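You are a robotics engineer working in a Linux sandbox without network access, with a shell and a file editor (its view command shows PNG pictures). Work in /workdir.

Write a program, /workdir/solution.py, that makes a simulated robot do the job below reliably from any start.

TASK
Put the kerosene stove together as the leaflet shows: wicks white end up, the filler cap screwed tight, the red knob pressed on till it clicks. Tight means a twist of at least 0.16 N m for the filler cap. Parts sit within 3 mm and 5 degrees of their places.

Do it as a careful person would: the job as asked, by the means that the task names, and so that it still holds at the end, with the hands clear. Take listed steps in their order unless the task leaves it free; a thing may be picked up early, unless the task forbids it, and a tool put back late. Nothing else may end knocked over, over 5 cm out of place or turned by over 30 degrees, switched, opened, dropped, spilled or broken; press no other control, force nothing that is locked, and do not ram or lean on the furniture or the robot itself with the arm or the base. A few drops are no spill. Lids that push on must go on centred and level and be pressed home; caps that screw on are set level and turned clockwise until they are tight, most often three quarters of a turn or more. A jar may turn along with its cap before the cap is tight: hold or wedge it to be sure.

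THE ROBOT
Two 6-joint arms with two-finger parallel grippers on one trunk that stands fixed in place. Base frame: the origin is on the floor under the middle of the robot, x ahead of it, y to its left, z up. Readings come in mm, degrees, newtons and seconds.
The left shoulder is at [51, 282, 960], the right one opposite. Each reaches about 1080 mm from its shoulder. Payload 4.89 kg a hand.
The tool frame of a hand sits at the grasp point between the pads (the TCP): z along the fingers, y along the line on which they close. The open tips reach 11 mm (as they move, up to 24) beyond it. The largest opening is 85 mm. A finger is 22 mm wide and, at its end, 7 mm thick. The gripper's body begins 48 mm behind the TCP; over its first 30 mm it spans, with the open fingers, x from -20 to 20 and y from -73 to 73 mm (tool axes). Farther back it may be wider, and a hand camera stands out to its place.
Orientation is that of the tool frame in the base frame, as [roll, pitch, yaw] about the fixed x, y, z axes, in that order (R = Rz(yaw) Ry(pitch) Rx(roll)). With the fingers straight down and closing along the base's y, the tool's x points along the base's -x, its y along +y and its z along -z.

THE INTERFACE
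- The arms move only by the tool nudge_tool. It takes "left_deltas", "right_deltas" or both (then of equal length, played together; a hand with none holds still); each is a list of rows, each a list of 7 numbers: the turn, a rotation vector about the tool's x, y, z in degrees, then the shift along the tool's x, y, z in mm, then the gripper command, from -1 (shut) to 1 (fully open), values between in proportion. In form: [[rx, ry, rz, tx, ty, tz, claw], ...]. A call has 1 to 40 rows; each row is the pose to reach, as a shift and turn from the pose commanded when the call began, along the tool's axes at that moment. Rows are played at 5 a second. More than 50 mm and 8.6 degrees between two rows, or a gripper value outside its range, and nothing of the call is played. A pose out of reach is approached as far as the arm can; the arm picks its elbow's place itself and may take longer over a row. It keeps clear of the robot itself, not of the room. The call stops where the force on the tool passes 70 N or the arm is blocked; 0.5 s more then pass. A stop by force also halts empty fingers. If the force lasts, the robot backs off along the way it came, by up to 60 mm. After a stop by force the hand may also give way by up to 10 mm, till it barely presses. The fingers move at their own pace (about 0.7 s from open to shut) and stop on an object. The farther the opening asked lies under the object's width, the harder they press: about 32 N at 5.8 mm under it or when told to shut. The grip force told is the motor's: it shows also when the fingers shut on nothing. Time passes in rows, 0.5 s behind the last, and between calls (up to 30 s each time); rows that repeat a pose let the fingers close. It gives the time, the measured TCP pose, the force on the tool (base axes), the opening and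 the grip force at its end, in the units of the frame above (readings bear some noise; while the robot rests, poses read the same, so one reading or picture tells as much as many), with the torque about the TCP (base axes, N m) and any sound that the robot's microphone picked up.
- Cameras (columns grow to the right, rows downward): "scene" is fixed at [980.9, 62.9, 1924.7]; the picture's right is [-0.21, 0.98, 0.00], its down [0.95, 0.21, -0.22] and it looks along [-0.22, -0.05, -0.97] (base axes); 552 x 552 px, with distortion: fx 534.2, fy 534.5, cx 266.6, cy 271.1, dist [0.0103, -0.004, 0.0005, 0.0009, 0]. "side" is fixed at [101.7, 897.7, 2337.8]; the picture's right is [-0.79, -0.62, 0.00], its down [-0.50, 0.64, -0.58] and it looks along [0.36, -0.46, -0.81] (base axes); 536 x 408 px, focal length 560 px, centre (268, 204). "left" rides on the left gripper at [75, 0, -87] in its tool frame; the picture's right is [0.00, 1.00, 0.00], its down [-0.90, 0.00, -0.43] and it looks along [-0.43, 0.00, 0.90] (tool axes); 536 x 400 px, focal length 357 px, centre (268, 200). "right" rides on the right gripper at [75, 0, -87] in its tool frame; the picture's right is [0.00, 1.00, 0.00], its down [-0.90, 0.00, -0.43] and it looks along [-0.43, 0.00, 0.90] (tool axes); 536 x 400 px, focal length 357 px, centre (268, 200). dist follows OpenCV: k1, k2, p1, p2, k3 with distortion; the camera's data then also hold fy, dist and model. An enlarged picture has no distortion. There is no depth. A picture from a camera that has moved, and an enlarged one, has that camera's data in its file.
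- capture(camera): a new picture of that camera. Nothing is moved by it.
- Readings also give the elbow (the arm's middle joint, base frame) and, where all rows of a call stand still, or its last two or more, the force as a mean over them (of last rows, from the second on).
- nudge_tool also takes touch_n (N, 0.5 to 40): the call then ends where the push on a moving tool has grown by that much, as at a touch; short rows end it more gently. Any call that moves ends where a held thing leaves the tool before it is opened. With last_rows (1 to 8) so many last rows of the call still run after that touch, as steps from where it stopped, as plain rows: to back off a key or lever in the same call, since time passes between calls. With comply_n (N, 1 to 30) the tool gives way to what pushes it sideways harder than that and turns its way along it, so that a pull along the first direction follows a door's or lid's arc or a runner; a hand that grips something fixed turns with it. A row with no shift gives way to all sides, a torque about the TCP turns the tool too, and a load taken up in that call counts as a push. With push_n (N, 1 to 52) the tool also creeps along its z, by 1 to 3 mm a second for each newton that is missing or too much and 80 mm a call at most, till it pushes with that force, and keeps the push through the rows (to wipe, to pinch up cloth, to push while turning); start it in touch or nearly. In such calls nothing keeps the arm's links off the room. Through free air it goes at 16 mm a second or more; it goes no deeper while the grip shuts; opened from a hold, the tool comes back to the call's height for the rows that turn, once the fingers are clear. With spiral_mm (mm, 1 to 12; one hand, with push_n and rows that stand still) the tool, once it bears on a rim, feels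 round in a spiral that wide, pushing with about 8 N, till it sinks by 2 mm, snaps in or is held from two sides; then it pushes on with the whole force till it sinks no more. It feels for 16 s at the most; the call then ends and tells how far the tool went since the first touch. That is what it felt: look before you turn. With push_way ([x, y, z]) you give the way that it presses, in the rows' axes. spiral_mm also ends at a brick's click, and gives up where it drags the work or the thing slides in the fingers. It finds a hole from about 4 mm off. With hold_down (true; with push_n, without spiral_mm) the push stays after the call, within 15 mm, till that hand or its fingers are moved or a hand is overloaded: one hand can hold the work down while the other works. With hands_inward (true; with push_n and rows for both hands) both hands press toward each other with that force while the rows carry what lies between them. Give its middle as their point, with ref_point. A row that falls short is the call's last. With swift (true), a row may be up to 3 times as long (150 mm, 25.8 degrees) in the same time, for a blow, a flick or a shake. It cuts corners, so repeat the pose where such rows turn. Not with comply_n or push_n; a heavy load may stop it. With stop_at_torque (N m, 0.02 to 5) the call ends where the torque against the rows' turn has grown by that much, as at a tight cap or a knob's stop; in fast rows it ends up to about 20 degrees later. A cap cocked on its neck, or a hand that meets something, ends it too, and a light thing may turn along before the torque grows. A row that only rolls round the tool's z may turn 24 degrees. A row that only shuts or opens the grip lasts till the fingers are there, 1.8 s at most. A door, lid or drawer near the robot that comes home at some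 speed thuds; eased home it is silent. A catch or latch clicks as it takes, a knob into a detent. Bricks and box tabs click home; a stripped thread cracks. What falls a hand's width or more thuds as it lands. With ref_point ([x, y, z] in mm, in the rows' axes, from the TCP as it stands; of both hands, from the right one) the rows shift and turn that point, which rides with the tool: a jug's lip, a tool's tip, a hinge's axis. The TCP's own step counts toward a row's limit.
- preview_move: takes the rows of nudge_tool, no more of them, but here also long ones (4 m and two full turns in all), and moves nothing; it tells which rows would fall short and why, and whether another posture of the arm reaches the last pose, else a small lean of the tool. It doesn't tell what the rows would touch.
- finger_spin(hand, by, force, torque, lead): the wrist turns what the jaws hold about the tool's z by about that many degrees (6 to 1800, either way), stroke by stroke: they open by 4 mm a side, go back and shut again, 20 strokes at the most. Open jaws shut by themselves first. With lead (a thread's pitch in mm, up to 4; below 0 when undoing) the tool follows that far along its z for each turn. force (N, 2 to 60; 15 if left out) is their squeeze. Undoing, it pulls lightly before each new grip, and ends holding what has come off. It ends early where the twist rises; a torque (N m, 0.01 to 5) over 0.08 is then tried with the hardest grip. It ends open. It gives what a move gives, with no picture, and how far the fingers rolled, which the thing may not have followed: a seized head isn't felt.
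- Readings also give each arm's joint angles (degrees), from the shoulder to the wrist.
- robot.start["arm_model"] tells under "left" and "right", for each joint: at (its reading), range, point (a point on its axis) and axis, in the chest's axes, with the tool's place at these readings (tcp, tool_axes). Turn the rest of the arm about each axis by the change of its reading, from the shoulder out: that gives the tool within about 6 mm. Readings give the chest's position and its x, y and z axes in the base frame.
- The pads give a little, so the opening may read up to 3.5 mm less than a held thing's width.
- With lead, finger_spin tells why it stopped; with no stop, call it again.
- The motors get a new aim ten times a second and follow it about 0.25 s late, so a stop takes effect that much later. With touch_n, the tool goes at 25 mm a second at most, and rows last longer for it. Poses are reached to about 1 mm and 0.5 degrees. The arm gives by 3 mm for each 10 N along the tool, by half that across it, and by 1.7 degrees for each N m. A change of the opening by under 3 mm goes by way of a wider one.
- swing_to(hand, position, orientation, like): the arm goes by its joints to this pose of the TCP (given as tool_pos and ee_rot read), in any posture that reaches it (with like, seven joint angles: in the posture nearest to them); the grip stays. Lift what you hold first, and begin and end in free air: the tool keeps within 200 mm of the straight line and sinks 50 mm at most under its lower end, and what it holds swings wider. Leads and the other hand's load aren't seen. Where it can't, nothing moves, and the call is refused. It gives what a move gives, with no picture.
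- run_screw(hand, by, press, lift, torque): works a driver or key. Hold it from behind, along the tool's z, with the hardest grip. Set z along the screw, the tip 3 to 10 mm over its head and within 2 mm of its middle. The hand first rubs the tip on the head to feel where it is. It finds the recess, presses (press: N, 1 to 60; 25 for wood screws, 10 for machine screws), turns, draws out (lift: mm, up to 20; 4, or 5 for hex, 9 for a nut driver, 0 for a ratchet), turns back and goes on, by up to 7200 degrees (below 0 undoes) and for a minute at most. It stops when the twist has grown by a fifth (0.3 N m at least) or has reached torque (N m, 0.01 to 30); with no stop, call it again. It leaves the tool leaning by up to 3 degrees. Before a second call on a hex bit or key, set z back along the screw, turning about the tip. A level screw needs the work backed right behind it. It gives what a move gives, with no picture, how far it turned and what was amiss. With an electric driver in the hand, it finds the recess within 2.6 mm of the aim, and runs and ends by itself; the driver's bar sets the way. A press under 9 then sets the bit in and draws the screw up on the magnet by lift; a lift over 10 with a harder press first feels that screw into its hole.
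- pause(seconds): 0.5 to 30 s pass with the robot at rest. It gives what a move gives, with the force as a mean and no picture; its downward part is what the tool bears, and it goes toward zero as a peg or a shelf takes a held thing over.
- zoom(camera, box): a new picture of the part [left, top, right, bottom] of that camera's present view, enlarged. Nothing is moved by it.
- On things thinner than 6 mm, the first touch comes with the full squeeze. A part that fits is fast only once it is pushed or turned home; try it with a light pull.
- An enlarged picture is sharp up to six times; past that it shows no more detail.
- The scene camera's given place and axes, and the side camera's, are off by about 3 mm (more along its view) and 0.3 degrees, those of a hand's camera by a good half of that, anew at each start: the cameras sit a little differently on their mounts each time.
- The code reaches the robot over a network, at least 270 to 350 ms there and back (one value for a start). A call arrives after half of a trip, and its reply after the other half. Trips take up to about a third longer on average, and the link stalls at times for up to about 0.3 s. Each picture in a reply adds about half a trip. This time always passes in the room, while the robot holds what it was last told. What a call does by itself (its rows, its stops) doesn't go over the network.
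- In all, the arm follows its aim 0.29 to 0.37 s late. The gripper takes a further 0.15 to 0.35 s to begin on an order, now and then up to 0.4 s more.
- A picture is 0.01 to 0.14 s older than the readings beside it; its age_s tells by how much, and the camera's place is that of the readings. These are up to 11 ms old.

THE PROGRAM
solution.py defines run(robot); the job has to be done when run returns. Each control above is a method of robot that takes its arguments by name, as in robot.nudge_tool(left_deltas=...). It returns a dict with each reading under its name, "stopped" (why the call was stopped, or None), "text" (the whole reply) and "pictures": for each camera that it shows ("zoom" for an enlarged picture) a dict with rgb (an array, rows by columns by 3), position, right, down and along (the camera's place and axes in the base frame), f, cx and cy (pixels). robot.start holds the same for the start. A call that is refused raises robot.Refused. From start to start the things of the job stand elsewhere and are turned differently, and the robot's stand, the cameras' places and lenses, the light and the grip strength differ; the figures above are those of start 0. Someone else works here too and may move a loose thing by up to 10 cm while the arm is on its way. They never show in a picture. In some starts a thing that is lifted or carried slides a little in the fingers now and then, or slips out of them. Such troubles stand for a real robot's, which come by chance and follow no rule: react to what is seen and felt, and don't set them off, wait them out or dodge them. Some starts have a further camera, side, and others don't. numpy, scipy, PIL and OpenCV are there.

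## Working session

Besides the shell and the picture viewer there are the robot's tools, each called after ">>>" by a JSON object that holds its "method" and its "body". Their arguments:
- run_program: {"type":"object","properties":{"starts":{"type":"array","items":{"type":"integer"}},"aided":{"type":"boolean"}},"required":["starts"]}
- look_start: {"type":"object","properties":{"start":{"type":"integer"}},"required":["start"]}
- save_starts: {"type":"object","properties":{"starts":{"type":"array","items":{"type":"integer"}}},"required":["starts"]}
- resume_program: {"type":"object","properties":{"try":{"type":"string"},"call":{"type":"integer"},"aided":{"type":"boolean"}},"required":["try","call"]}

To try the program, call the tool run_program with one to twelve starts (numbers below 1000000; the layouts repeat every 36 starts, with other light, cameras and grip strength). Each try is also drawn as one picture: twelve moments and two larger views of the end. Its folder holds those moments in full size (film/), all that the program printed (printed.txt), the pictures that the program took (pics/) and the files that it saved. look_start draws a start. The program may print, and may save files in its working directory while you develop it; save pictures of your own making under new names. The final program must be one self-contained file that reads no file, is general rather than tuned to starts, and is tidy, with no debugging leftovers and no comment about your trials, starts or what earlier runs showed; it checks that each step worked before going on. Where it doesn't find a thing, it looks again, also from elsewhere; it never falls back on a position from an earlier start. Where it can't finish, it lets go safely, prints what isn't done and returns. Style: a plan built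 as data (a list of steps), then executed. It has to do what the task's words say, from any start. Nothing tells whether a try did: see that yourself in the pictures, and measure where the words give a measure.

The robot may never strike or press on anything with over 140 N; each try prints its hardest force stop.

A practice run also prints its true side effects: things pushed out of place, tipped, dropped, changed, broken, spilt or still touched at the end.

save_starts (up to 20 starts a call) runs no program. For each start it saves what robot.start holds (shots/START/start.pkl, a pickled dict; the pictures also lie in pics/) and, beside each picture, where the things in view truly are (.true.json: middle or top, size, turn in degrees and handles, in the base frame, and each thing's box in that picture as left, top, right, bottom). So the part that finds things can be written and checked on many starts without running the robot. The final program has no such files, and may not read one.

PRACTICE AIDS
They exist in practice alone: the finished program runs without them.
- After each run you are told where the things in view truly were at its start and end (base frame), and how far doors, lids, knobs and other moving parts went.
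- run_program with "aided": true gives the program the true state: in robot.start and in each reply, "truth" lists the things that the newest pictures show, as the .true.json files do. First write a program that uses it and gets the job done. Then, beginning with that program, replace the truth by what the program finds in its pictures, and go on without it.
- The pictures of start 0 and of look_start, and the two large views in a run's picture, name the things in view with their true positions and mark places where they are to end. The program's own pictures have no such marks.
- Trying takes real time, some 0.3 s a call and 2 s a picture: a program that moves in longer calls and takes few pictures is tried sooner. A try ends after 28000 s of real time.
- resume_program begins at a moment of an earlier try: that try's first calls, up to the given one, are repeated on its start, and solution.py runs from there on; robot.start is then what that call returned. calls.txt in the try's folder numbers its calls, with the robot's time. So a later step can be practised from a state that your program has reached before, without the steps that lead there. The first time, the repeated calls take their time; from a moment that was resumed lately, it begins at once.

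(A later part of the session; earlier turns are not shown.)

```bash
cd /workdir && cat src/p3_arm.py
```

```text
# ------------------------------------------------------------------------------------- the arms

CAMERA_MOUNT = Pose(np.array([75.0, 0.0, -87.0]),
                    np.array([[0, 1, 0], [-0.9025, 0, -0.4306], [-0.4306, 0, 0.9025]]).T)
PICTURE = np.array([536.0, 400.0])
FOCAL = 357.4
FELL_SHORT = 'it fell short of its aim'


def tool_axes(heading, tilt=0.0):
    """Fingers down but leaning towards the heading, the camera on the side they lean away from."""
    return rotation(heading * UP) @ rotation([0, -tilt, 0]) @ np.diag([-1.0, 1.0, -1.0])


def heading_of(tool):
    return wrap(bearing(tool.R[:, 1]) - 90)


def between(start, goal, share):
    """A tool pose on the way from one to another; the wrist never takes the way round the back."""
    turn = heading_of(goal) - heading_of(start)
    straight = start.towards(Pose(goal.p, rotation(-turn * UP) @ goal.R), share)
    return Pose(straight.p, rotation(share * turn * UP) @ straight.R)


def strides(start, goal, step):
    """How many rows it takes from one tool pose to another, at so many mm a row."""
    return max(np.linalg.norm(goal.p - start.p) / step, np.linalg.norm(rotation_vector(start.R.T @ goal.R)) / 7.5)


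def zoom_box(pixels, size, limit):
    """The part of a picture to enlarge so that it shows these pixels; None if that gains little."""
    low, high = np.clip([pixels.min(0) - 10, pixels.max(0) + 10], 0, size)
    zoom = min(limit, (size / np.maximum(high - low, 1)).min())
    corner = np.clip((low + high - size / zoom) / 2, 0, size - size / zoom)
    return [int(v) for v in (*corner, *(corner + size / zoom))] if zoom > 1.2 else None


def photograph(robot, camera, box=None):
    if box:
        return robot.zoom(camera=camera, box=box)['pictures']['zoom']
    return robot.capture(camera=camera)['pictures'][camera]


def tip_reach(gap):
    """How far the finger tips stand out beyond the tool's grasp point."""
    return float(np.interp(gap, [30, 56, 85], [24, 20, 11]))


def hand_bodies(gap):
    """The hand as convex bodies in its own frame: two pads, two links, the palm, then the rest."""
    half, tip = gap / 2, tip_reach(gap)
    pad = [(half, tip), (half + 7, tip), (half + 7, tip - 6), (half + 14, tip - 13),
           (half + 14, tip - 39), (half, tip - 39)]
    link = [(half + 3, tip - 39), (half + 14, tip - 36), (half + 30, tip - 46),
            (max(63, half + 31), -68), (35, -80), (8, -60)]

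    def box(y, low, high):
        return [(-y, low), (y, low), (y, high), (-y, high)]

    sections = [(np.multiply(shape, (side, 1)), (-width, width))
                for shape, width in ((pad, 11), (link, 19)) for side in (1, -1)]
    sections += [(box(30, -80, -48), (-20, 20)), (box(38, -300, -78), (-38, 38)),
                 (box(16, -120, -80), (66, 101)), (box(12, -126, -100), (38, 66)),
                 (box(20, -124, -82), (-54, -28))]
    return [np.array([[(x, y, z) for y, z in shape] for x in xs], float) for shape, xs in sections]


@lru_cache(maxsize=None)
def hand_points(gap):
    """Points on the hand's surface: those of the pads, and all the others."""
    clouds = []
    for near, far in hand_bodies(gap):
        rim = np.vstack([np.linspace(a, b, int(np.linalg.norm(b - a) / 9) + 1, False)
                         for a, b in zip(near, np.roll(near, 1, 0))])
        depth = far[0] - near[0]
        clouds.append(np.vstack([rim + share * depth for share in np.linspace(0, 1, 4)]))
    return np.vstack(clouds[:2]), np.vstack(clouds[2:])


class Arm:
    """One arm: where it is, where it was told to be, and what it holds."""

    def __init__(self, robot, name):
        self.robot, self.name, self.side = robot, name, 1 if name == 'left' else -1
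        self.base, self.side_room = np.array([60.0, 420.0 * self.side, 960.0]), SIDE_ROOM
        self.read(robot.start)
        self.aim, self.gap = self.pose, min(self.opening, 85.0)
        self.biases, self.bias = [], np.zeros(3)
        self.mount_error, self.calibrated = Pose(ORIGIN), False
        self.load, self.grip, self.reply = None, None, None
        self.balked = []        # tool poses at which the empty hand was stopped, or a grasp came to nothing

    def read(self, reply):
        angles = reply[f'{self.name}_ee_rot']
        self.pose = Pose(np.array(reply[f'{self.name}_tool_pos'], float),
                         Rotation.from_euler('xyz', angles, degrees=True).as_matrix())
        self.force = np.array(reply[f'{self.name}_force'], float)
        self.opening = float(reply[f'{self.name}_finger_gap'])
        return reply

    def wrist(self, tool):
        """For a tool pose: the heading of the arm's plane, and where the two wrist joints lie."""
        outer = tool([0, 0, -242])
        offset = np.degrees(np.arcsin(min(134 / flat(outer - self.base), 1)))
        heading = bearing(outer - self.base) + self.side * offset
        return heading, outer - 100 * unit(np.cross(tool.R[:, 2], polar(1.0, heading + 90))), outer

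    def spare(self, tool):
        """How much of its reach the arm has left with that tool pose."""
        heading, inner, _ = self.wrist(tool)
        return 817 - np.hypot((inner - self.base) @ polar(1.0, heading), inner[2] - self.base[2])

    def twist(self, tool):
        """How far the last joint is turned from its middle with that tool pose."""
        heading, inner, outer = self.wrist(tool)
        joint = np.degrees(np.arccos(np.clip(unit(inner - outer) @ tool.R[:, 0], -1, 1)))
        return max(joint, abs(heading_of(tool) - heading))

    def wrist_points(self, tool):
        """Points on the underside of the wrist."""
        heading, inner, outer = self.wrist(tool)
        underside = np.vstack([circle(15, -55)[::5], circle(50, -30)[::4]])
        joints = (outer, *(inner + polar(out * self.side, heading + 90) for out in (0, 90, 175)))
        return np.vstack([joint + underside for joint in joints])

    def overhang(self, tool):
        """How far hand and wrist stand out beyond the room to their side with that tool pose."""
        points = np.vstack([tool(hand_points(85)[1][::7]), self.wrist_points(tool)])
        return (self.side * points[:, 1]).max() - self.side_room

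    def balks_near(self, tool):
        """How often much the same tool pose has led nowhere."""
        return sum(flat(tool.p - pose.p) < 50 and np.trace(tool.R.T @ pose.R) > 2.85 for pose in self.balked)

    def drawn_in(self, tool):
        """The tool pose, shifted if need be to where the arm reaches it and has room."""
        tool = tool.shifted(1.3 * max(4 - self.spare(tool), 0) * unit((self.base - tool.p) * [1, 1, 0]))
        return tool.shifted([0, -self.side * max(self.overhang(tool), 0), 0])

    def raised(self, tool, level):
        """The tool pose lifted to that level, or as near to it as the arm reaches."""
        lifts = np.linspace(max(level - tool.p[2], 0), 0, 16)
        return tool.shifted(next((z for z in lifts if self.spare(tool.shifted(z * UP)) > 5), 0) * UP)

    def move(self, *poses, gap=None, step=35.0, rest=1, **guards):
        """Goes through the poses in straight lines. Tells why it stopped early, if it did."""
        self.gap = self.gap if gap is None else gap
        path, setbacks = [self.aim], 0
        for pose in poses:
            start = path[-1]
            count = int(np.ceil(strides(start, pose, step)))
            path += [start.towards(pose, (k + 1) / count) for k in range(count)]
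        path = path[1:] + [path[-1]] * max(rest, len(path) == 1)
        while path:
            stopped = self.play(path[:40], guards)
            if not stopped:
                path = path[40:]
            elif setbacks < 2 and ('left the tool' in stopped or stopped == FELL_SHORT):
                # Word of a slip may come a call late, and a hand that fell short may yet get there.
                path, setbacks = path[np.argmin([strides(self.aim, pose, step) for pose in path]):], setbacks + 1
            else:
                return stopped
        return None

    def play(self, path, guards):
        steps = [self.aim.inverse() @ pose for pose in path]
        rows = [[*map(float, rotation_vector(step.R)), *map(float, step.p), self.gap / 42.5 - 1]
                for step in steps]
        self.reply = self.read(self.robot.nudge_tool(**{f'{self.name}_deltas': rows}, **guards))
        travelled, stopped = np.linalg.norm(path[-1].p - self.aim.p), self.reply['stopped']
        if not stopped and 'push_n' not in guards and flat(self.pose.p - path[-1].p) > 8:
            stopped, self.aim = FELL_SHORT, self.pose
        elif stopped and list(guards) == ['touch_n'] and 'left the tool' not in stopped:
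            way = path[-1].p - self.aim.p
            share = np.clip((self.pose.p - self.aim.p) @ way / max(way @ way, 1e-6), 0, 1)
            self.aim = self.aim.towards(path[-1], share)
        elif stopped or 'push_n' in guards:
            self.aim = self.pose
        elif travelled > 20 and np.linalg.norm(self.force) < 1.8:
            self.aim = path[-1].towards(self.pose, 0.3)
        else:
            self.aim = path[-1]
        if self.load and self.opening < 0.5 * self.grip.width:
            thing = self.release()
            thing.lost = True
            raise Trouble(f'the {thing.kind.name} slipped out of the fingers')
        return stopped

    def take(self, thing, place, grip):
        """Notes that a thing is now in the hand, at that place."""
        self.load, self.grip, thing.source = thing, grip, (thing.on, thing.place)
        thing.on, thing.place = self, place

    def release(self):
        """Notes that the load is no longer in the hand."""
        thing, self.load = self.load, None
        thing.note(thing.pose, None)
        return thing

    def go(self, *poses, **options):
        """Moves where nothing is expected to be in the way."""
        stopped = self.move(*poses, **options)
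        if stopped:
            if not self.load:
                self.balked.append(poses[-1])
            raise Trouble(f'the {self.name} hand was stopped on its way: {stopped}')

    def rise(self, by, **options):
        return self.move(self.aim.shifted(by * UP), **options)

    def spin(self, by, **options):
        """Turns what is held along a thread. Tells how far, and whether the torque asked for was reached."""
        lead = 1.5 if by > 0 else -1.5
        self.reply = self.read(self.robot.finger_spin(hand=self.name, by=by, force=20, lead=lead, **options))
        self.aim, self.gap = self.pose, self.opening
        rolled = re.search(r'rolled: (-?[\d.]+)', self.reply['text'])
        return float(rolled[1]) if rolled else by, 'torque asked' in self.reply['text']

    def hears(self, *sounds):
        return any(sound in self.reply['text'] for sound in sounds)

    def correct(self, target):
        """Moves by as much as the tool is off the target, whatever its load makes it sag."""
        turn = target.R @ self.pose.R.T
        self.go(Pose(self.aim.p + target.p - self.pose.p, turn @ self.aim.R), step=8)

    def look(self, points=None):
        """A picture from the hand's camera, enlarged to these points if any are given."""
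        box = None
        if points is not None:
            local = (self.pose @ CAMERA_MOUNT).inverse()(points)
            box = zoom_box(PICTURE / 2 + FOCAL * local[:, :2] / np.maximum(local[:, 2:], 30), PICTURE, 4)
        view = View(photograph(self.robot, self.name, box), self)
        if not self.calibrated:
            self.biases.append(view.told.p - self.pose(CAMERA_MOUNT.p))
            self.bias = np.mean(self.biases, 0)
        self.pose = view.told.shifted(-self.bias) @ CAMERA_MOUNT.inverse()
        view.hide(self.bodies()[:5])
        return view

    def bodies(self):
        return [self.pose(body.reshape(-1, 3)) for body in hand_bodies(self.opening)]

    def viewpoint(self, point, distance, offset, tilt):
        """The tool pose that faces the camera to a point, as nearly from that side and lean as it can."""
        options = []
        for turn in range(-80, 81, 5):
            for lean in range(tilt, 51, 5):
                axes = tool_axes(bearing(point - self.base) + turn, lean)
                tool = Pose(point - axes @ CAMERA_MOUNT([0, 0, distance]), axes)
                lack = max(15 - self.spare(tool), 0) + max(self.overhang(tool), 0)
                options.append((10 * lack + abs(turn - offset) + 1.2 * (lean - tilt), tool))
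        return min(options, key=lambda option: option[0])[1]

    def parking(self):
        return Pose(np.array([400.0, 330.0 * self.side, 1040.0]), tool_axes(0))


# ------------------------------------------------------------------------------ planning a grasp

def end_holds(thing, grip):
    """Tool poses, in the frame of a lying part, that hold it by its ends with the pads off the table."""
    for tilt, offset, side in product(grip.tilts, (0, 5, -5, 8, -8), (90, -90)):
        axes = rotation([0, 90, 0]) @ tool_axes(side, tilt)
        depth = 0.8 * thing.kind.radius + offset * axes[0, 0] - 11 * abs(axes[0, 0])
        yield tilt, Pose(thing.kind.middle + axes @ [offset, 0, depth - tip_reach(grip.width)], axes)


def side_holds(thing, grip):
    """Tool poses, in the part's frame, that hold it. A part that is upside down is held by its foot."""
    kind = thing.kind
    end = kind.reversed(Pose(ORIGIN)) if thing.pose.lean > 135 else Pose(ORIGIN)
    for tilt in grip.tilts:
        sine, cosine = np.sin(np.radians(abs(tilt))), np.cos(np.radians(tilt))
        ahead, height = grip.ahead, max(grip.tips, grip.floor + 1 + 11 * sine)
        if grip.aside:
            # A wall is pinched only so deep that the links behind the pads pass over its rim.
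            depth = min(kind.height - height, 42 * cosine - 20 * sine - 3)
            if depth < 3:
                continue
            ahead, height = (depth + 11 * sine) * sine / cosine / 2, kind.height - depth
        elif lies(thing.pose):
            # The corners of the pads stay above what it lies on.
            ahead = min(8, 0.8 * kind.radius - 11 * cosine)
        elif height > grip.tips:
            # A low part is gripped near the lower corner of the pads.
            ahead = max(ahead, 11 * sine * cosine)
        axes = tool_axes(0, tilt)
        for aside in {grip.aside, -grip.aside}:
            tips = np.array([ahead if tilt >= 0 else -ahead, aside, height])
            yield tilt, end @ Pose(tips - tip_reach(grip.width) * axes[:, 2], axes)


def lies(pose):
    return pose.lean > 70


def way_off(kind, pose, tool):
    """The direction in which the fingers come off a part in that pose."""
    axis = pose.R[:, 2] if pose.R[:, 2] @ tool.R[:, 2] < 0.3 else -pose.R[:, 2]
    if axis[2] > 0.94 or (kind in RODS and lies(pose)):
        return UP
    return unit(tool.R @ ((UP + axis) @ tool.R * [1, 0, 1]))


def equals(kind, pose):
    """The poses of a part that differ only by a turn that does not matter to a grip or a seat."""
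    poses = []
    for each in (pose, kind.reversed(pose)) if kind in TUBES and lies(pose) else [pose]:
        first = bearing(each.R[2]) if each.lean > 10 and not kind.symmetry else 0
        poses += [each @ standing(ORIGIN, first + yaw) for yaw in range(0, 360, 90 if kind is RING else 10)]
    return poses


class Clutter:
    """What the hand has to keep clear of."""

    def __init__(self, things):
        self.solids = [(thing, thing.pose, solid, solid.summit(thing.pose))
                       for thing in things for solid in thing.kind.solids]

    def crowding(self, arm, tool, gap, target):
        """A cost for all that the hand comes near to. Only the pads may be at the target or graze a thing."""
        pads, others = (tool(points) for points in hand_points(gap))
        others = np.vstack([others, arm.wrist_points(tool)])
        rooms = [(3 * (others[:, 2].min() - TABLE), 0), (-arm.overhang(tool), 0)]
        for thing, pose, solid, top in self.solids:
            for points, least in [(others, 0), (pads, -4)][:1 if thing is target else 2]:
                points = points[points[:, 2] < top + 4]
                if len(points):
                    rooms.append((solid.clearance(pose.inverse()(points)).min(), least))
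        rooms, least = np.array(rooms).T
        costs = 1.5 * np.maximum(10 - rooms, 0) + 40 * (rooms < 1) + 200 * (rooms < least)
        return costs.sum() + 10 * max(TABLE - 3 - pads[:, 2].min(), 0)

    def headroom(self, points, margin):
        """How far these points have to rise to pass over everything within the margin."""
        needs = [TABLE + 12 - points[:, 2].min()]
        for _, pose, solid, top in self.solids:
            low = points[points[:, 2] < top + 150]
            over = low[solid.beside(low, pose) < margin]
            if len(over):
                needs.append(top + 14 - over[:, 2].min())
        return max(needs)

    def best_tool(self, arm, frames, hold, gap, target, lift):
        """Of these equal poses of a part, the one that the arm holds best: (cost, tool pose)."""
        options = []
        for frame in frames:
            tool = frame @ hold
            if tool.lean > 118 and abs(heading_of(tool)) < 165:
                spare = min(arm.spare(tool.shifted(by)) for by in (ORIGIN, lift * UP, -40 * tool.R[:, 2]))
                twist = arm.twist(tool)
                if spare > 3 and twist < 150:
                    cost = 0.08 * twist + 0.3 * max(twist - 60, 0) + 0.4 * max(25 - spare, 0)
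                    uneven = max(abs(tool.R[2, 1]) - 0.09, 0)
                    cost += (70 if target.kind in TUBES else 300) * uneven + 60 * arm.balks_near(tool)
                    options.append((cost, tool, way_off(target.kind, frame, tool)))
        best = (np.inf, None)
        for cost, tool, way in sorted(options, key=lambda option: option[0]):
            if cost < best[0]:
                stations = [tool] if way is UP else [tool, tool.shifted(45 * way)]
                cost += max(self.crowding(arm, station, gap, target) for station in stations)
                best = min(best, (cost, tool), key=lambda option: option[0])
        return best
```

```bash
cd /workdir && sed -n 60,80p runs/048_start252/log.txt | cut -c1-200; grep -n "survey tank" runs/047_start1/log.txt runs/048_start252/log.txt
```

```text
   see flame spreader [22] 0.90/97 [781.7 -256.7 740.0 lean 0.0 yaw 0.0]
   see outer chimney [23] 0.87/132 [951.8 -348.0 740.0 lean 0.0 yaw 0.0]
   see inner chimney [24] 0.79/112 [785.7 -352.6 740.0 lean 0.0 yaw 0.0]
   survey tank [[907, 42]]
   see tank [25] 0.98/529 [906.3 39.5 740.0 lean 0.0 yaw 176.9]
   see tank [25] 0.94/529 [906.3 39.5 740.0 lean 0.0 yaw -93.1]
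   see tank [25] 0.94/529 [906.3 39.5 740.0 lean 0.0 yaw -3.1]
   see tank [25] 0.94/529 [906.3 39.5 740.0 lean 0.0 yaw 86.9]
   see tank [25] 0.98/529 [906.3 39.5 740.0 lean 0.0 yaw 176.9]
   33l t55 n19 [ 841.3   68.3 1017.3] F[ 0.3 -0.3  0.5] g85.1/0  
   see tank [26] 0.89/547 [907.8 35.0 740.0 lean 0.0 yaw 176.8]
   see tank [26] 0.61/553 [909.9 34.2 736.0 lean 0.0 yaw 176.8]
   see tank [26] 0.41/542 [904.6 36.6 744.0 lean 0.0 yaw 177.0]
   see tank [26] 0.32/553 [912.6 32.9 732.0 lean 0.0 yaw 176.6]
   see tank [26] 0.31/538 [901.6 38.3 748.0 lean 0.0 yaw 177.3]
   see tank [26] 0.95/549 [907.8 34.8 739.3 lean 0.3 yaw 176.8]
   35l t62 n9 [896.8  73.2 943.3] F[ 0.5  0.8 -0.3] g85.1/0  
   see tank [27] 0.84/474 [907.3 36.9 740.0 lean 0.0 yaw 176.8]
   see tank [27] 0.39/476 [907.8 34.4 736.0 lean 0.0 yaw 176.8]
   see tank [27] 0.36/464 [905.7 41.3 744.0 lean 0.0 yaw 176.5]
   see tank [27] 0.29/489 [910.2 30.2 732.0 lean 0.0 yaw 176.8]
runs/047_start1/log.txt:4:   survey tank [[892, -50]]
runs/047_start1/log.txt:63:   survey tank [[908, 6]]
runs/048_start252/log.txt:4:   survey tank [[839, 48]]
runs/048_start252/log.txt:63:   survey tank [[907, 42]]
```

```bash
cd /workdir && cat src/p1_parts.py
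```

```text
"""Puts the kerosene stove together in the order of its leaflet.

The fixed camera shows roughly where the parts are. The hand cameras, calibrated on the stove
itself, measure each part before it is gripped, in the hand, and again on its seat.
Lengths are in mm, angles in degrees, forces in N.
"""
import re
from dataclasses import dataclass, field, replace
from functools import lru_cache
from itertools import chain, product
from typing import Callable

import cv2
import numpy as np
from scipy.ndimage import map_coordinates
from scipy.optimize import least_squares
from scipy.spatial.distance import cdist
from scipy.spatial.transform import Rotation

UP = np.array([0.0, 0.0, 1.0])
TABLE = 740.0       # height of the table top
SIDE_ROOM = 700.0   # how far to its side an arm may always go
WALL_GAP = 165.0    # free room beside the table
WORK_DEPTH = 420.0  # how far from the table's near edge things may be put; the leaflet stands behind
TILE = 120.0        # side of the squares in which the table is searched for a lost thing


class Trouble(Exception):
    """A step did not go as planned; it may be tried again."""


class Missing(Exception):
    """A thing is found by none of the cameras."""


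# ------------------------------------------------------------------------------------ geometry

def rotation(vector):
    return Rotation.from_rotvec(vector, degrees=True).as_matrix()


def rotation_vector(matrix):
    return Rotation.from_matrix(matrix).as_rotvec(degrees=True)


def polar(radius, angle, z=0.0):
    angle = np.radians(angle)
    return np.stack(np.broadcast_arrays(radius * np.cos(angle), radius * np.sin(angle), z), -1)


def bearing(vector):
    return float(np.degrees(np.arctan2(vector[1], vector[0])))


def wrap(angle):
    return (angle + 180.0) % 360.0 - 180.0


def flat(vector):
    """Length of a vector as seen from above."""
    return np.hypot(vector[..., 0], vector[..., 1])


def unit(vector):
    return vector / np.maximum(np.linalg.norm(vector, axis=-1, keepdims=True), 1e-9)


def from_line(points, a, b):
    """How far points lie from the line a-b, as seen from above."""
    span = (b - a)[:2]
    share = np.clip((points - a)[..., :2] @ span / max(span @ span, 1e-6), 0, 1)
    return flat(points - a - share[..., None] * (b - a))


def apart(points, distance):
    """The indices of those points that keep a distance from all that were chosen before them."""
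    chosen = []
    for index, point in enumerate(points):
        if all(flat(point - points[other]) > distance for other in chosen):
            chosen.append(index)
    return chosen


@dataclass(frozen=True)
class Pose:
    p: np.ndarray
    R: np.ndarray = field(default_factory=lambda: np.eye(3))

    def __call__(self, points):
        return self.p + np.asarray(points, float) @ self.R.T

    def __matmul__(self, other):
        return Pose(self(other.p), self.R @ other.R)

    def inverse(self):
        return Pose(-self.p @ self.R, self.R.T)

    def shifted(self, by):
        return Pose(self.p + by, self.R)

    def towards(self, other, share):
        swing = rotation(share * rotation_vector(self.R.T @ other.R))
        return Pose(self.p + share * (other.p - self.p), self.R @ swing)

    @property
    def yaw(self):
        return bearing(self.R[:, 0])

    @property
    def lean(self):
        return float(np.degrees(np.arccos(np.clip(self.R[2, 2], -1, 1))))


def standing(place, yaw=0.0):
    return Pose(np.array(place, float), rotation(yaw * UP))


def on_table(pose):
    return standing([*pose.p[:2], TABLE], pose.yaw)


# ------------------------------------------------------------------------------ the parts' shapes
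# Each part has its own frame: the origin in the middle of its foot, z along its axis.

ORIGIN = np.zeros(3)
SPINDLE = polar(101.0, 0.0)
NECK = polar(101.0, -90.0)
SOCKETS = polar(102.0, 45.0 + 90.0 * np.arange(4))
WICK_HOLES = polar(39.0, 22.5 + 45.0 * np.arange(8))
WICK_STORE = [np.array([x, y, 5.0]) for y in (-19, 19) for x in (-54, -18, 18, 54)]
POST_STORE = [np.array([x, 0.0, 5.0]) for x in (-69, -23, 23, 69)]


@dataclass(frozen=True)
class Solid:
    """An upright prism: all that lies between two radii from the line a-b."""
    outer: float
    bottom: float
    top: float
    inner: float = 0.0
    a: np.ndarray = field(default_factory=ORIGIN.copy)
    b: np.ndarray = None

    def ends(self):
        return np.array([self.a, self.a if self.b is None else self.b])

    def points(self):
        rims = [polar(self.outer, np.arange(0, 360, 15.0), z) for z in (self.bottom, self.top)]
        return np.vstack([rim + end for rim in rims for end in self.ends()])

    def beside(self, points, pose):
        """How far points lie to the side of it, as seen from above."""
        return from_line(points, *pose(self.ends() + [[0, 0, self.bottom], [0, 0, self.top]])) - self.outer

    def clearance(self, points):
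        """How far points, given in its frame, are from it. Room beyond its ends counts threefold."""
        radius, z = from_line(points, *self.ends()), points[:, 2]
        return np.max([radius - self.outer, self.inner - radius, 3 * (z - self.top), 3 * (self.bottom - z)], 0)

    def summit(self, pose):
        return pose(self.points())[:, 2].max()

    def covers(self, eye, points, margin):
        """Which points it hides from the eye, if it is wider by the margin (all in its frame)."""
        rays = points - eye + 1e-6
        levels = np.array([[self.bottom + 1.0], [self.top - 1.0]])
        enter, leave = np.sort(np.clip((levels - eye[2]) / rays[:, 2], 0, 1), 0)[..., None]
        a, b = self.ends()
        centres = np.linspace(a, b, int(flat(b - a) / self.outer) + 1)[:, None]
        first, span = (eye + enter * rays - centres)[..., :2], ((leave - enter) * rays)[:, :2]
        share = np.clip(-(first * span).sum(-1) / np.maximum((span * span).sum(-1), 1e-9), 0, 1)
        nearest, farthest = flat(first + share[..., None] * span), np.maximum(flat(first), flat(first + span))
        crosses = (nearest < self.outer + margin) & (farthest > self.inner - margin)
        return crosses.any(0) & (leave > enter)[:, 0]


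def arc(eye, radius, z, side, span, centre=ORIGIN):
    """Part of a level circle: near to an eye above it (1) or far from it (-1); from below, the reverse."""
    count = int(np.clip(np.radians(span) * radius / 1.2, 8, 36))
    middle = bearing((eye - centre) * (side if eye[2] > z else -side))
    return centre + polar(radius, middle + np.linspace(-span, span, count), z)


def circle(radius, z, centre=ORIGIN):
    return centre + polar(radius, np.linspace(0, 360, int(np.clip(3 * radius, 14, 64)), False), z)


def line(a, b, count=12):
    return np.linspace(a, b, count)


def flanks(eye, radius, bottom, top, centre=ORIGIN, count=12):
    """The two straight edges that an upright cylinder shows to the eye."""
    spread = np.degrees(np.arccos(min(radius / max(flat(eye - centre), 1e-6), 1.0)))
    feet = centre + polar(radius, bearing(eye - centre) + np.array([-spread, spread]))
    return [line(foot + bottom * UP, foot + top * UP, count) for foot in feet]


def hollow(eye, radius):
    """The rim of a hole in a part's foot, if that faces the eye."""
    return [polar(radius, np.arange(0, 360, 15.0))] if unit(eye)[2] < -0.2 else []


def tank_outline(eye):
    curves = [circle(4.29, 100.3, hole) for hole in WICK_HOLES]
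    for socket in SOCKETS:
        curves += [circle(6.16, 105.0, socket), arc(eye, 10.0, 104.6, -1, 80, socket),
                   arc(eye, 10.2, 75.7, 1, 60, socket), *flanks(eye, 10.2, 79, 101, socket, 6)]
    return curves + [circle(49.25, 100.3), arc(eye, 71.5, 83.0, -1, 80), arc(eye, 71.5, 75.0, 1, 70),
                     arc(eye, 124.4, 73.7, -1, 80), arc(eye, 124.1, 0.0, 1, 60),
                     arc(eye, 24.1, 106.2, -1, 80), arc(eye, 11.9, 75.5, 1, 80, NECK),
                     arc(eye, 7.7, 75.0, 1, 70, SPINDLE)]


def knob_outline(eye):
    return [arc(eye, 13.0, 17.3, -1, 80), arc(eye, 12.5, 17.3, 1, 60), arc(eye, 13.1, 0.0, 1, 65),
            *flanks(eye, 13.3, 3, 12, count=6), *hollow(eye, KNOB.bore)]


def cap_outline(eye):
    return [arc(eye, 14.0, 14.5, -1, 80), arc(eye, 13.3, 14.0, 1, 60), arc(eye, 14.1, 0.0, 1, 65),
            *flanks(eye, 14.1, 3, 11, count=6), *hollow(eye, CAP.bore)]


def wick_outline(eye):
    return [arc(eye, 3.15, 42.1, -1, 65), arc(eye, 3.9, 30.4, 1, 60), arc(eye, 3.4, 0.0, 1, 55),
            *flanks(eye, 3.9, 3, 28), *flanks(eye, 3.8, 32, 38, count=5)]


def post_ends(eye):
    point = [line(low[0], high[0], 4) for low, high in zip(flanks(eye, 3.6, 140, 141), flanks(eye, 1.2, 145, 146))]
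    return [arc(eye, 5.8, 135.3, 1, 70), arc(eye, 5.2, 0.0, 1, 55), *point]


def post_outline(eye):
    return post_ends(eye) + flanks(eye, 5.95, 3, 132, count=24)


def spreader_outline(eye):
    return [arc(eye, 30.7, 11.8, -1, 85), arc(eye, 30.7, 7.8, 1, 80), arc(eye, 6.8, 11.8, 1, 65),
            arc(eye, 6.9, 26.1, -1, 65), *flanks(eye, 6.8, 14, 24, count=5)]


def tube_outline(radius, height):
    def outline(eye):
        return [arc(eye, radius + 0.4, height - 0.8, -1, 85), arc(eye, radius - 2.7, height + 0.2, 1, 80),
                arc(eye, radius - 0.3, 0.0, 1, 60), *flanks(eye, radius, 6, height - 8)]
    return outline


def ring_outline(eye):
    curves = [arc(eye, 118.0, 5.0, -1, 85), arc(eye, 118.0, 0.0, 1, 85), arc(eye, 84.2, 5.0, 1, 85),
              arc(eye, 84.2, 0.0, -1, 85)]
    for hole, angle in zip(SOCKETS, range(0, 360, 90)):
        along, across = polar(1.0, angle), polar(2.75, angle + 90)
        across = across * np.sign(across @ eye)
        curves += [arc(eye, 4.5, 5.0, 1, 80, hole),
                   line(60 * along - across + 21.1 * UP, 78 * along - across + 21.1 * UP, 6),
                   line(60 * along + across + 6.0 * UP, 78 * along + across + 6.0 * UP, 6)]
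    return curves


def block_outline(length, width, height):
    def outline(eye):
        corners = np.array([[1, 1], [-1, 1], [-1, -1], [1, -1], [1, 1]]) * [length / 2, width / 2]
        curves = []
        for a, b in zip(corners, corners[1:]):
            z = 0.0 if (eye[:2] - a) @ (a + b) > 0 else height
            curves.append(line([*(0.9 * a + 0.1 * b), z], [*(0.1 * a + 0.9 * b), z], 16))
        return curves
    return outline


# Tints are weights on the logarithms of red, green and blue; a part stands out from the table by 1.
GREEN, RED, BRASS = np.array([-4, 4, 0]), np.array([1.6, -1.6, 0]), np.array([0, 1.8, -1.8])
WOOD, DARK, SLATE = np.array([3, 0, -3]), np.full(3, -0.7), np.array([0, -6, 6])


def probes(tint, radius, z, beside, heights, count=20):
    """Points on a circle that bear the tint, each with points beside it that show the table."""
    return [(tint, polar(radius, angle, z), [polar(beside, angle, height) for height in heights])
            for angle in np.linspace(0, 360, count, False) + 9]


def tube_probes(tint, radius, height):
    return (probes(tint, radius, height / 2, radius + 5, (0, height), 28)
            + probes(tint, radius, height / 2, radius - 6, (0, height), 10))


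def block_probes(length, width, height):
    edge = [(u, v) for u in np.linspace(-1, 1, 6) for v in (-1, 1)]
    edge += [(u, v) for u in (-1, 1) for v in (-0.6, 0, 0.6)]
    return [(WOOD, np.array([u * (length / 2 - 4), v * (width / 2 - 4), height]),
             [np.array([u * (length / 2 + 5), v * (width / 2 + 5), z]) for z in (0, height)])
            for u, v in edge]


@dataclass(frozen=True)
class Grip:
    """How a part is held."""
    tips: float             # height of the finger tips over its foot
    width: float            # opening while it is held
    approach: float         # opening on the way to it
    release: float          # opening that lets it go
    tilts: tuple            # leans of the tool that may be used
    floor: float = -np.inf  # height over its foot that the corners of the tips must clear
    ahead: float = 0.0      # how far the middle of the pads lies beyond its axis
    aside: float = 0.0      # how far from its axis the pinch lies, along the line of closing
    endwise: bool = False   # whether the fingers close on its two ends


@dataclass(frozen=True, eq=False)
class Kind:
    name: str
    solids: list
    outline: Callable
    probes: list = ()
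    symmetry: float = 0.0   # turn after which it looks the same; 0 for round things
    grip: Grip = None
    bore: float = 0.0       # radius of a hole in its foot that tells its two ends apart

    @property
    def radius(self):
        return max(solid.outer + flat(solid.ends()).max() for solid in self.solids)

    @property
    def height(self):
        return max(solid.top for solid in self.solids)

    @property
    def size(self):
        return max(self.radius, self.height / 2)

    @property
    def middle(self):
        return self.height / 2 * UP

    def points(self):
        return np.vstack([solid.points() for solid in self.solids])

    def turned(self, pose, turn):
        """The pose after a turn about the part's middle."""
        return Pose(pose(self.middle) - turn @ pose.R @ self.middle, turn @ pose.R)

    def reversed(self, pose):
        """The pose with the part's ends changed round."""
        return self.turned(pose, rotation(180 * pose.R[:, 1]))

    def lying(self, place, heading, lean=90.0):
        """The pose in which it lies on that place with its top towards the heading."""
        upright = standing(place + self.radius * UP - self.middle, heading)
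        return self.turned(upright, rotation(polar(lean, heading + 90)))

    def wedged(self, pose):
        """Poses in which it may be stuck askew a little above that one."""
        return [self.turned(pose.shifted(6 * UP), rotation(polar(np.degrees(shift / self.size), heading)))
                for shift in (9, 18) for heading in range(0, 360, 30)]


def block_kind(name, length, width, height, core):
    """A wooden block: a rounded core, and its four corners."""
    corners = [Solid(9, 0, height, a=np.array([u * (length / 2 - 7), v * (width / 2 - 7), 0]))
               for u, v in product((1, -1), repeat=2)]
    return Kind(name, [core, *corners], block_outline(length, width, height),
                block_probes(length, width, height), 180)


ANY_TILT = (0, 8, 15, 22, 29, 36, 43, 50)
ROD_TILTS = (0, 8, 15, 22, 29, 36, 43, -43, 50, -50, 57, -57)
ALL_TILTS = (0, *(side * tilt for tilt in (15, 22, 29, 36, 43, 50, 57, 75, 90) for side in (1, -1)))
TANK = Kind('tank',
            [Solid(124, 0, 75), Solid(71, 73, 84), Solid(49.5, 82, 100), Solid(24.5, 98, 108),
             Solid(4, 73, 94, a=SPINDLE), Solid(10, 73, 90, a=NECK),
             *(Solid(10, 73, 105, a=socket) for socket in SOCKETS)],
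            tank_outline, probes(GREEN, 115, 75, 130, (0, 75)) + probes(GREEN, 80, 75, 64, (85,)),
            360, Grip(99, 48.1, 62, 62, ANY_TILT[:7], floor=97.5, ahead=6))
KNOB = Kind('red knob', [Solid(13.4, 0, 18)], knob_outline, probes(RED, 8, 15, 19, (0, 18), 12),
            0, Grip(5, 26.9, 45, 42, ANY_TILT[:5], floor=0.5), bore=3.4)
CAP = Kind('filler cap', [Solid(14.4, 0, 15)], cap_outline, probes(BRASS, 9, 13, 20, (0, 16), 12),
           0, Grip(4, 28.6, 47, 44, (0,), floor=0.5), bore=9.5)
WICK = Kind('wick', [Solid(4, 0, 42)], wick_outline, grip=Grip(28, 8.0, 22, 17, ROD_TILTS))
POST = Kind('post', [Solid(6, 0, 146)], post_outline, grip=Grip(119, 11.4, 28, 24, ROD_TILTS))
INNER = Kind('inner chimney', [Solid(28, 0, 75, 25)], tube_outline(28, 75),
             tube_probes(DARK, 26.5, 75), 0, Grip(55, 55.2, 75, 70, ANY_TILT[:7]))
SPREADER = Kind('flame spreader', [Solid(31, 0, 11), Solid(6.5, 11, 27)], spreader_outline,
                probes(DARK, 26, 11, 36, (11,), 14) + probes(SLATE, 18, 11, 38, (11,), 14),
                0, Grip(14, 13.2, 32, 28, ANY_TILT[:5], floor=11.5))
OUTER = Kind('outer chimney', [Solid(53, 0, 95, 50)], tube_outline(53, 95),
             tube_probes(DARK, 51.5, 95), 0, Grip(78, 4.1, 16, 10, ANY_TILT[:5], aside=51.5))
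SHIELD = Kind('heat shield', [Solid(75.5, 0, 110, 72.5)], tube_outline(75.5, 110),
              tube_probes(GREEN, 74, 110), 0, Grip(91, 3.6, 16, 11, ANY_TILT[:5], aside=74))
RING = Kind('pan support',
            [Solid(118, 0, 4.7, 84),
             *(Solid(2.5, 4.7, 21.5, a=polar(54, a), b=polar(116, a)) for a in range(0, 360, 90))],
            ring_outline,
            probes(DARK, 113, 5, 123, (0,)) + probes(SLATE, 92, 5, 76, (0,))
            + [(DARK, polar(r, a, 14), [polar(r, a + 14, 0), polar(r, a - 14, 0)])
               for a in range(0, 360, 90) for r in (60, 68, 76)],
            90, Grip(7, 65.7, 85, 80, ANY_TILT[:4], floor=5.5, aside=83))
WICK_BLOCK = block_kind('wick block', 145, 75, 17, Solid(40, 0, 17, a=polar(-46, 0), b=polar(46, 0)))
POST_BLOCK = block_kind('post block', 190, 60, 30, Solid(32, 0, 30, a=polar(-74, 0), b=polar(74, 0)))
BLOCKS, RODS, CHIMNEYS, TUBES = (WICK_BLOCK, POST_BLOCK), (WICK, POST), (INNER, OUTER), (INNER, OUTER, SHIELD)
# Further grips for a lying part, which serve only to take it to a better place.
SPARE_GRIPS = {WICK: [Grip(21, 41, 56, 54, (0, 6, -6), endwise=True),
                      *(Grip(tips, 8.0, 17, 17, (90, -90)) for tips in (14, 3, 39))],
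               POST: [Grip(tips, 11.4, 22, 22, (90, -90)) for tips in (73, 27, 8, 132)],
               INNER: [*(Grip(tips, 55.2, 67, 67, (90, -90, 75, -75)) for tips in (38, 20, 68, 7)),
                       Grip(37.5, 74, 85, 85, (0, 12, -12, 24, -24), endwise=True)]}


class Thing:
    """A part or a block, and what is known of its whereabouts."""

    def __init__(self, kind, place=None, on=None):
        self.kind = kind
        self.on = on                # the block, the tank or the arm that bears it; None if it is loose
        self.place = place          # its pose in the frame of what bears it
        self.lost = place is None
        self.source = None          # what bore it, and where, before it was last gripped
        self.seat = None            # the seat that it was picked for

    @property
    def pose(self):
        return self.on.pose @ self.place if self.on else self.place

    @property
    def held(self):
        return self.on is not None and not isinstance(self.on, Thing)

    @property
    def known(self):
        return not self.lost and (self.on is None or self.held or self.on.known)

    @property
    def stands(self):
        """Whether it stands flat on the table."""
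        return self.on is None and self.place.lean < 4 and abs(self.place.p[2] - TABLE) < 3

    @property
    def astray(self):
        """Whether it lies or leans where it fell."""
        return self.on is None and not self.stands

    @property
    def middle(self):
        return self.pose(self.kind.middle)

    def points(self):
        return self.pose(self.kind.points())

    def note(self, pose, on):
        self.on, self.place = on, on.pose.inverse() @ pose if on else pose

    def room(self, points):
        """How far points lie from its footprint."""
        return self.kind.solids[0].beside(points, self.pose)

    def covers(self, eye, points, margin):
        inward = self.pose.inverse()
        eye, points = inward(eye), inward(points)
        return np.any([solid.covers(eye, points, margin) for solid in self.kind.solids], 0)
```

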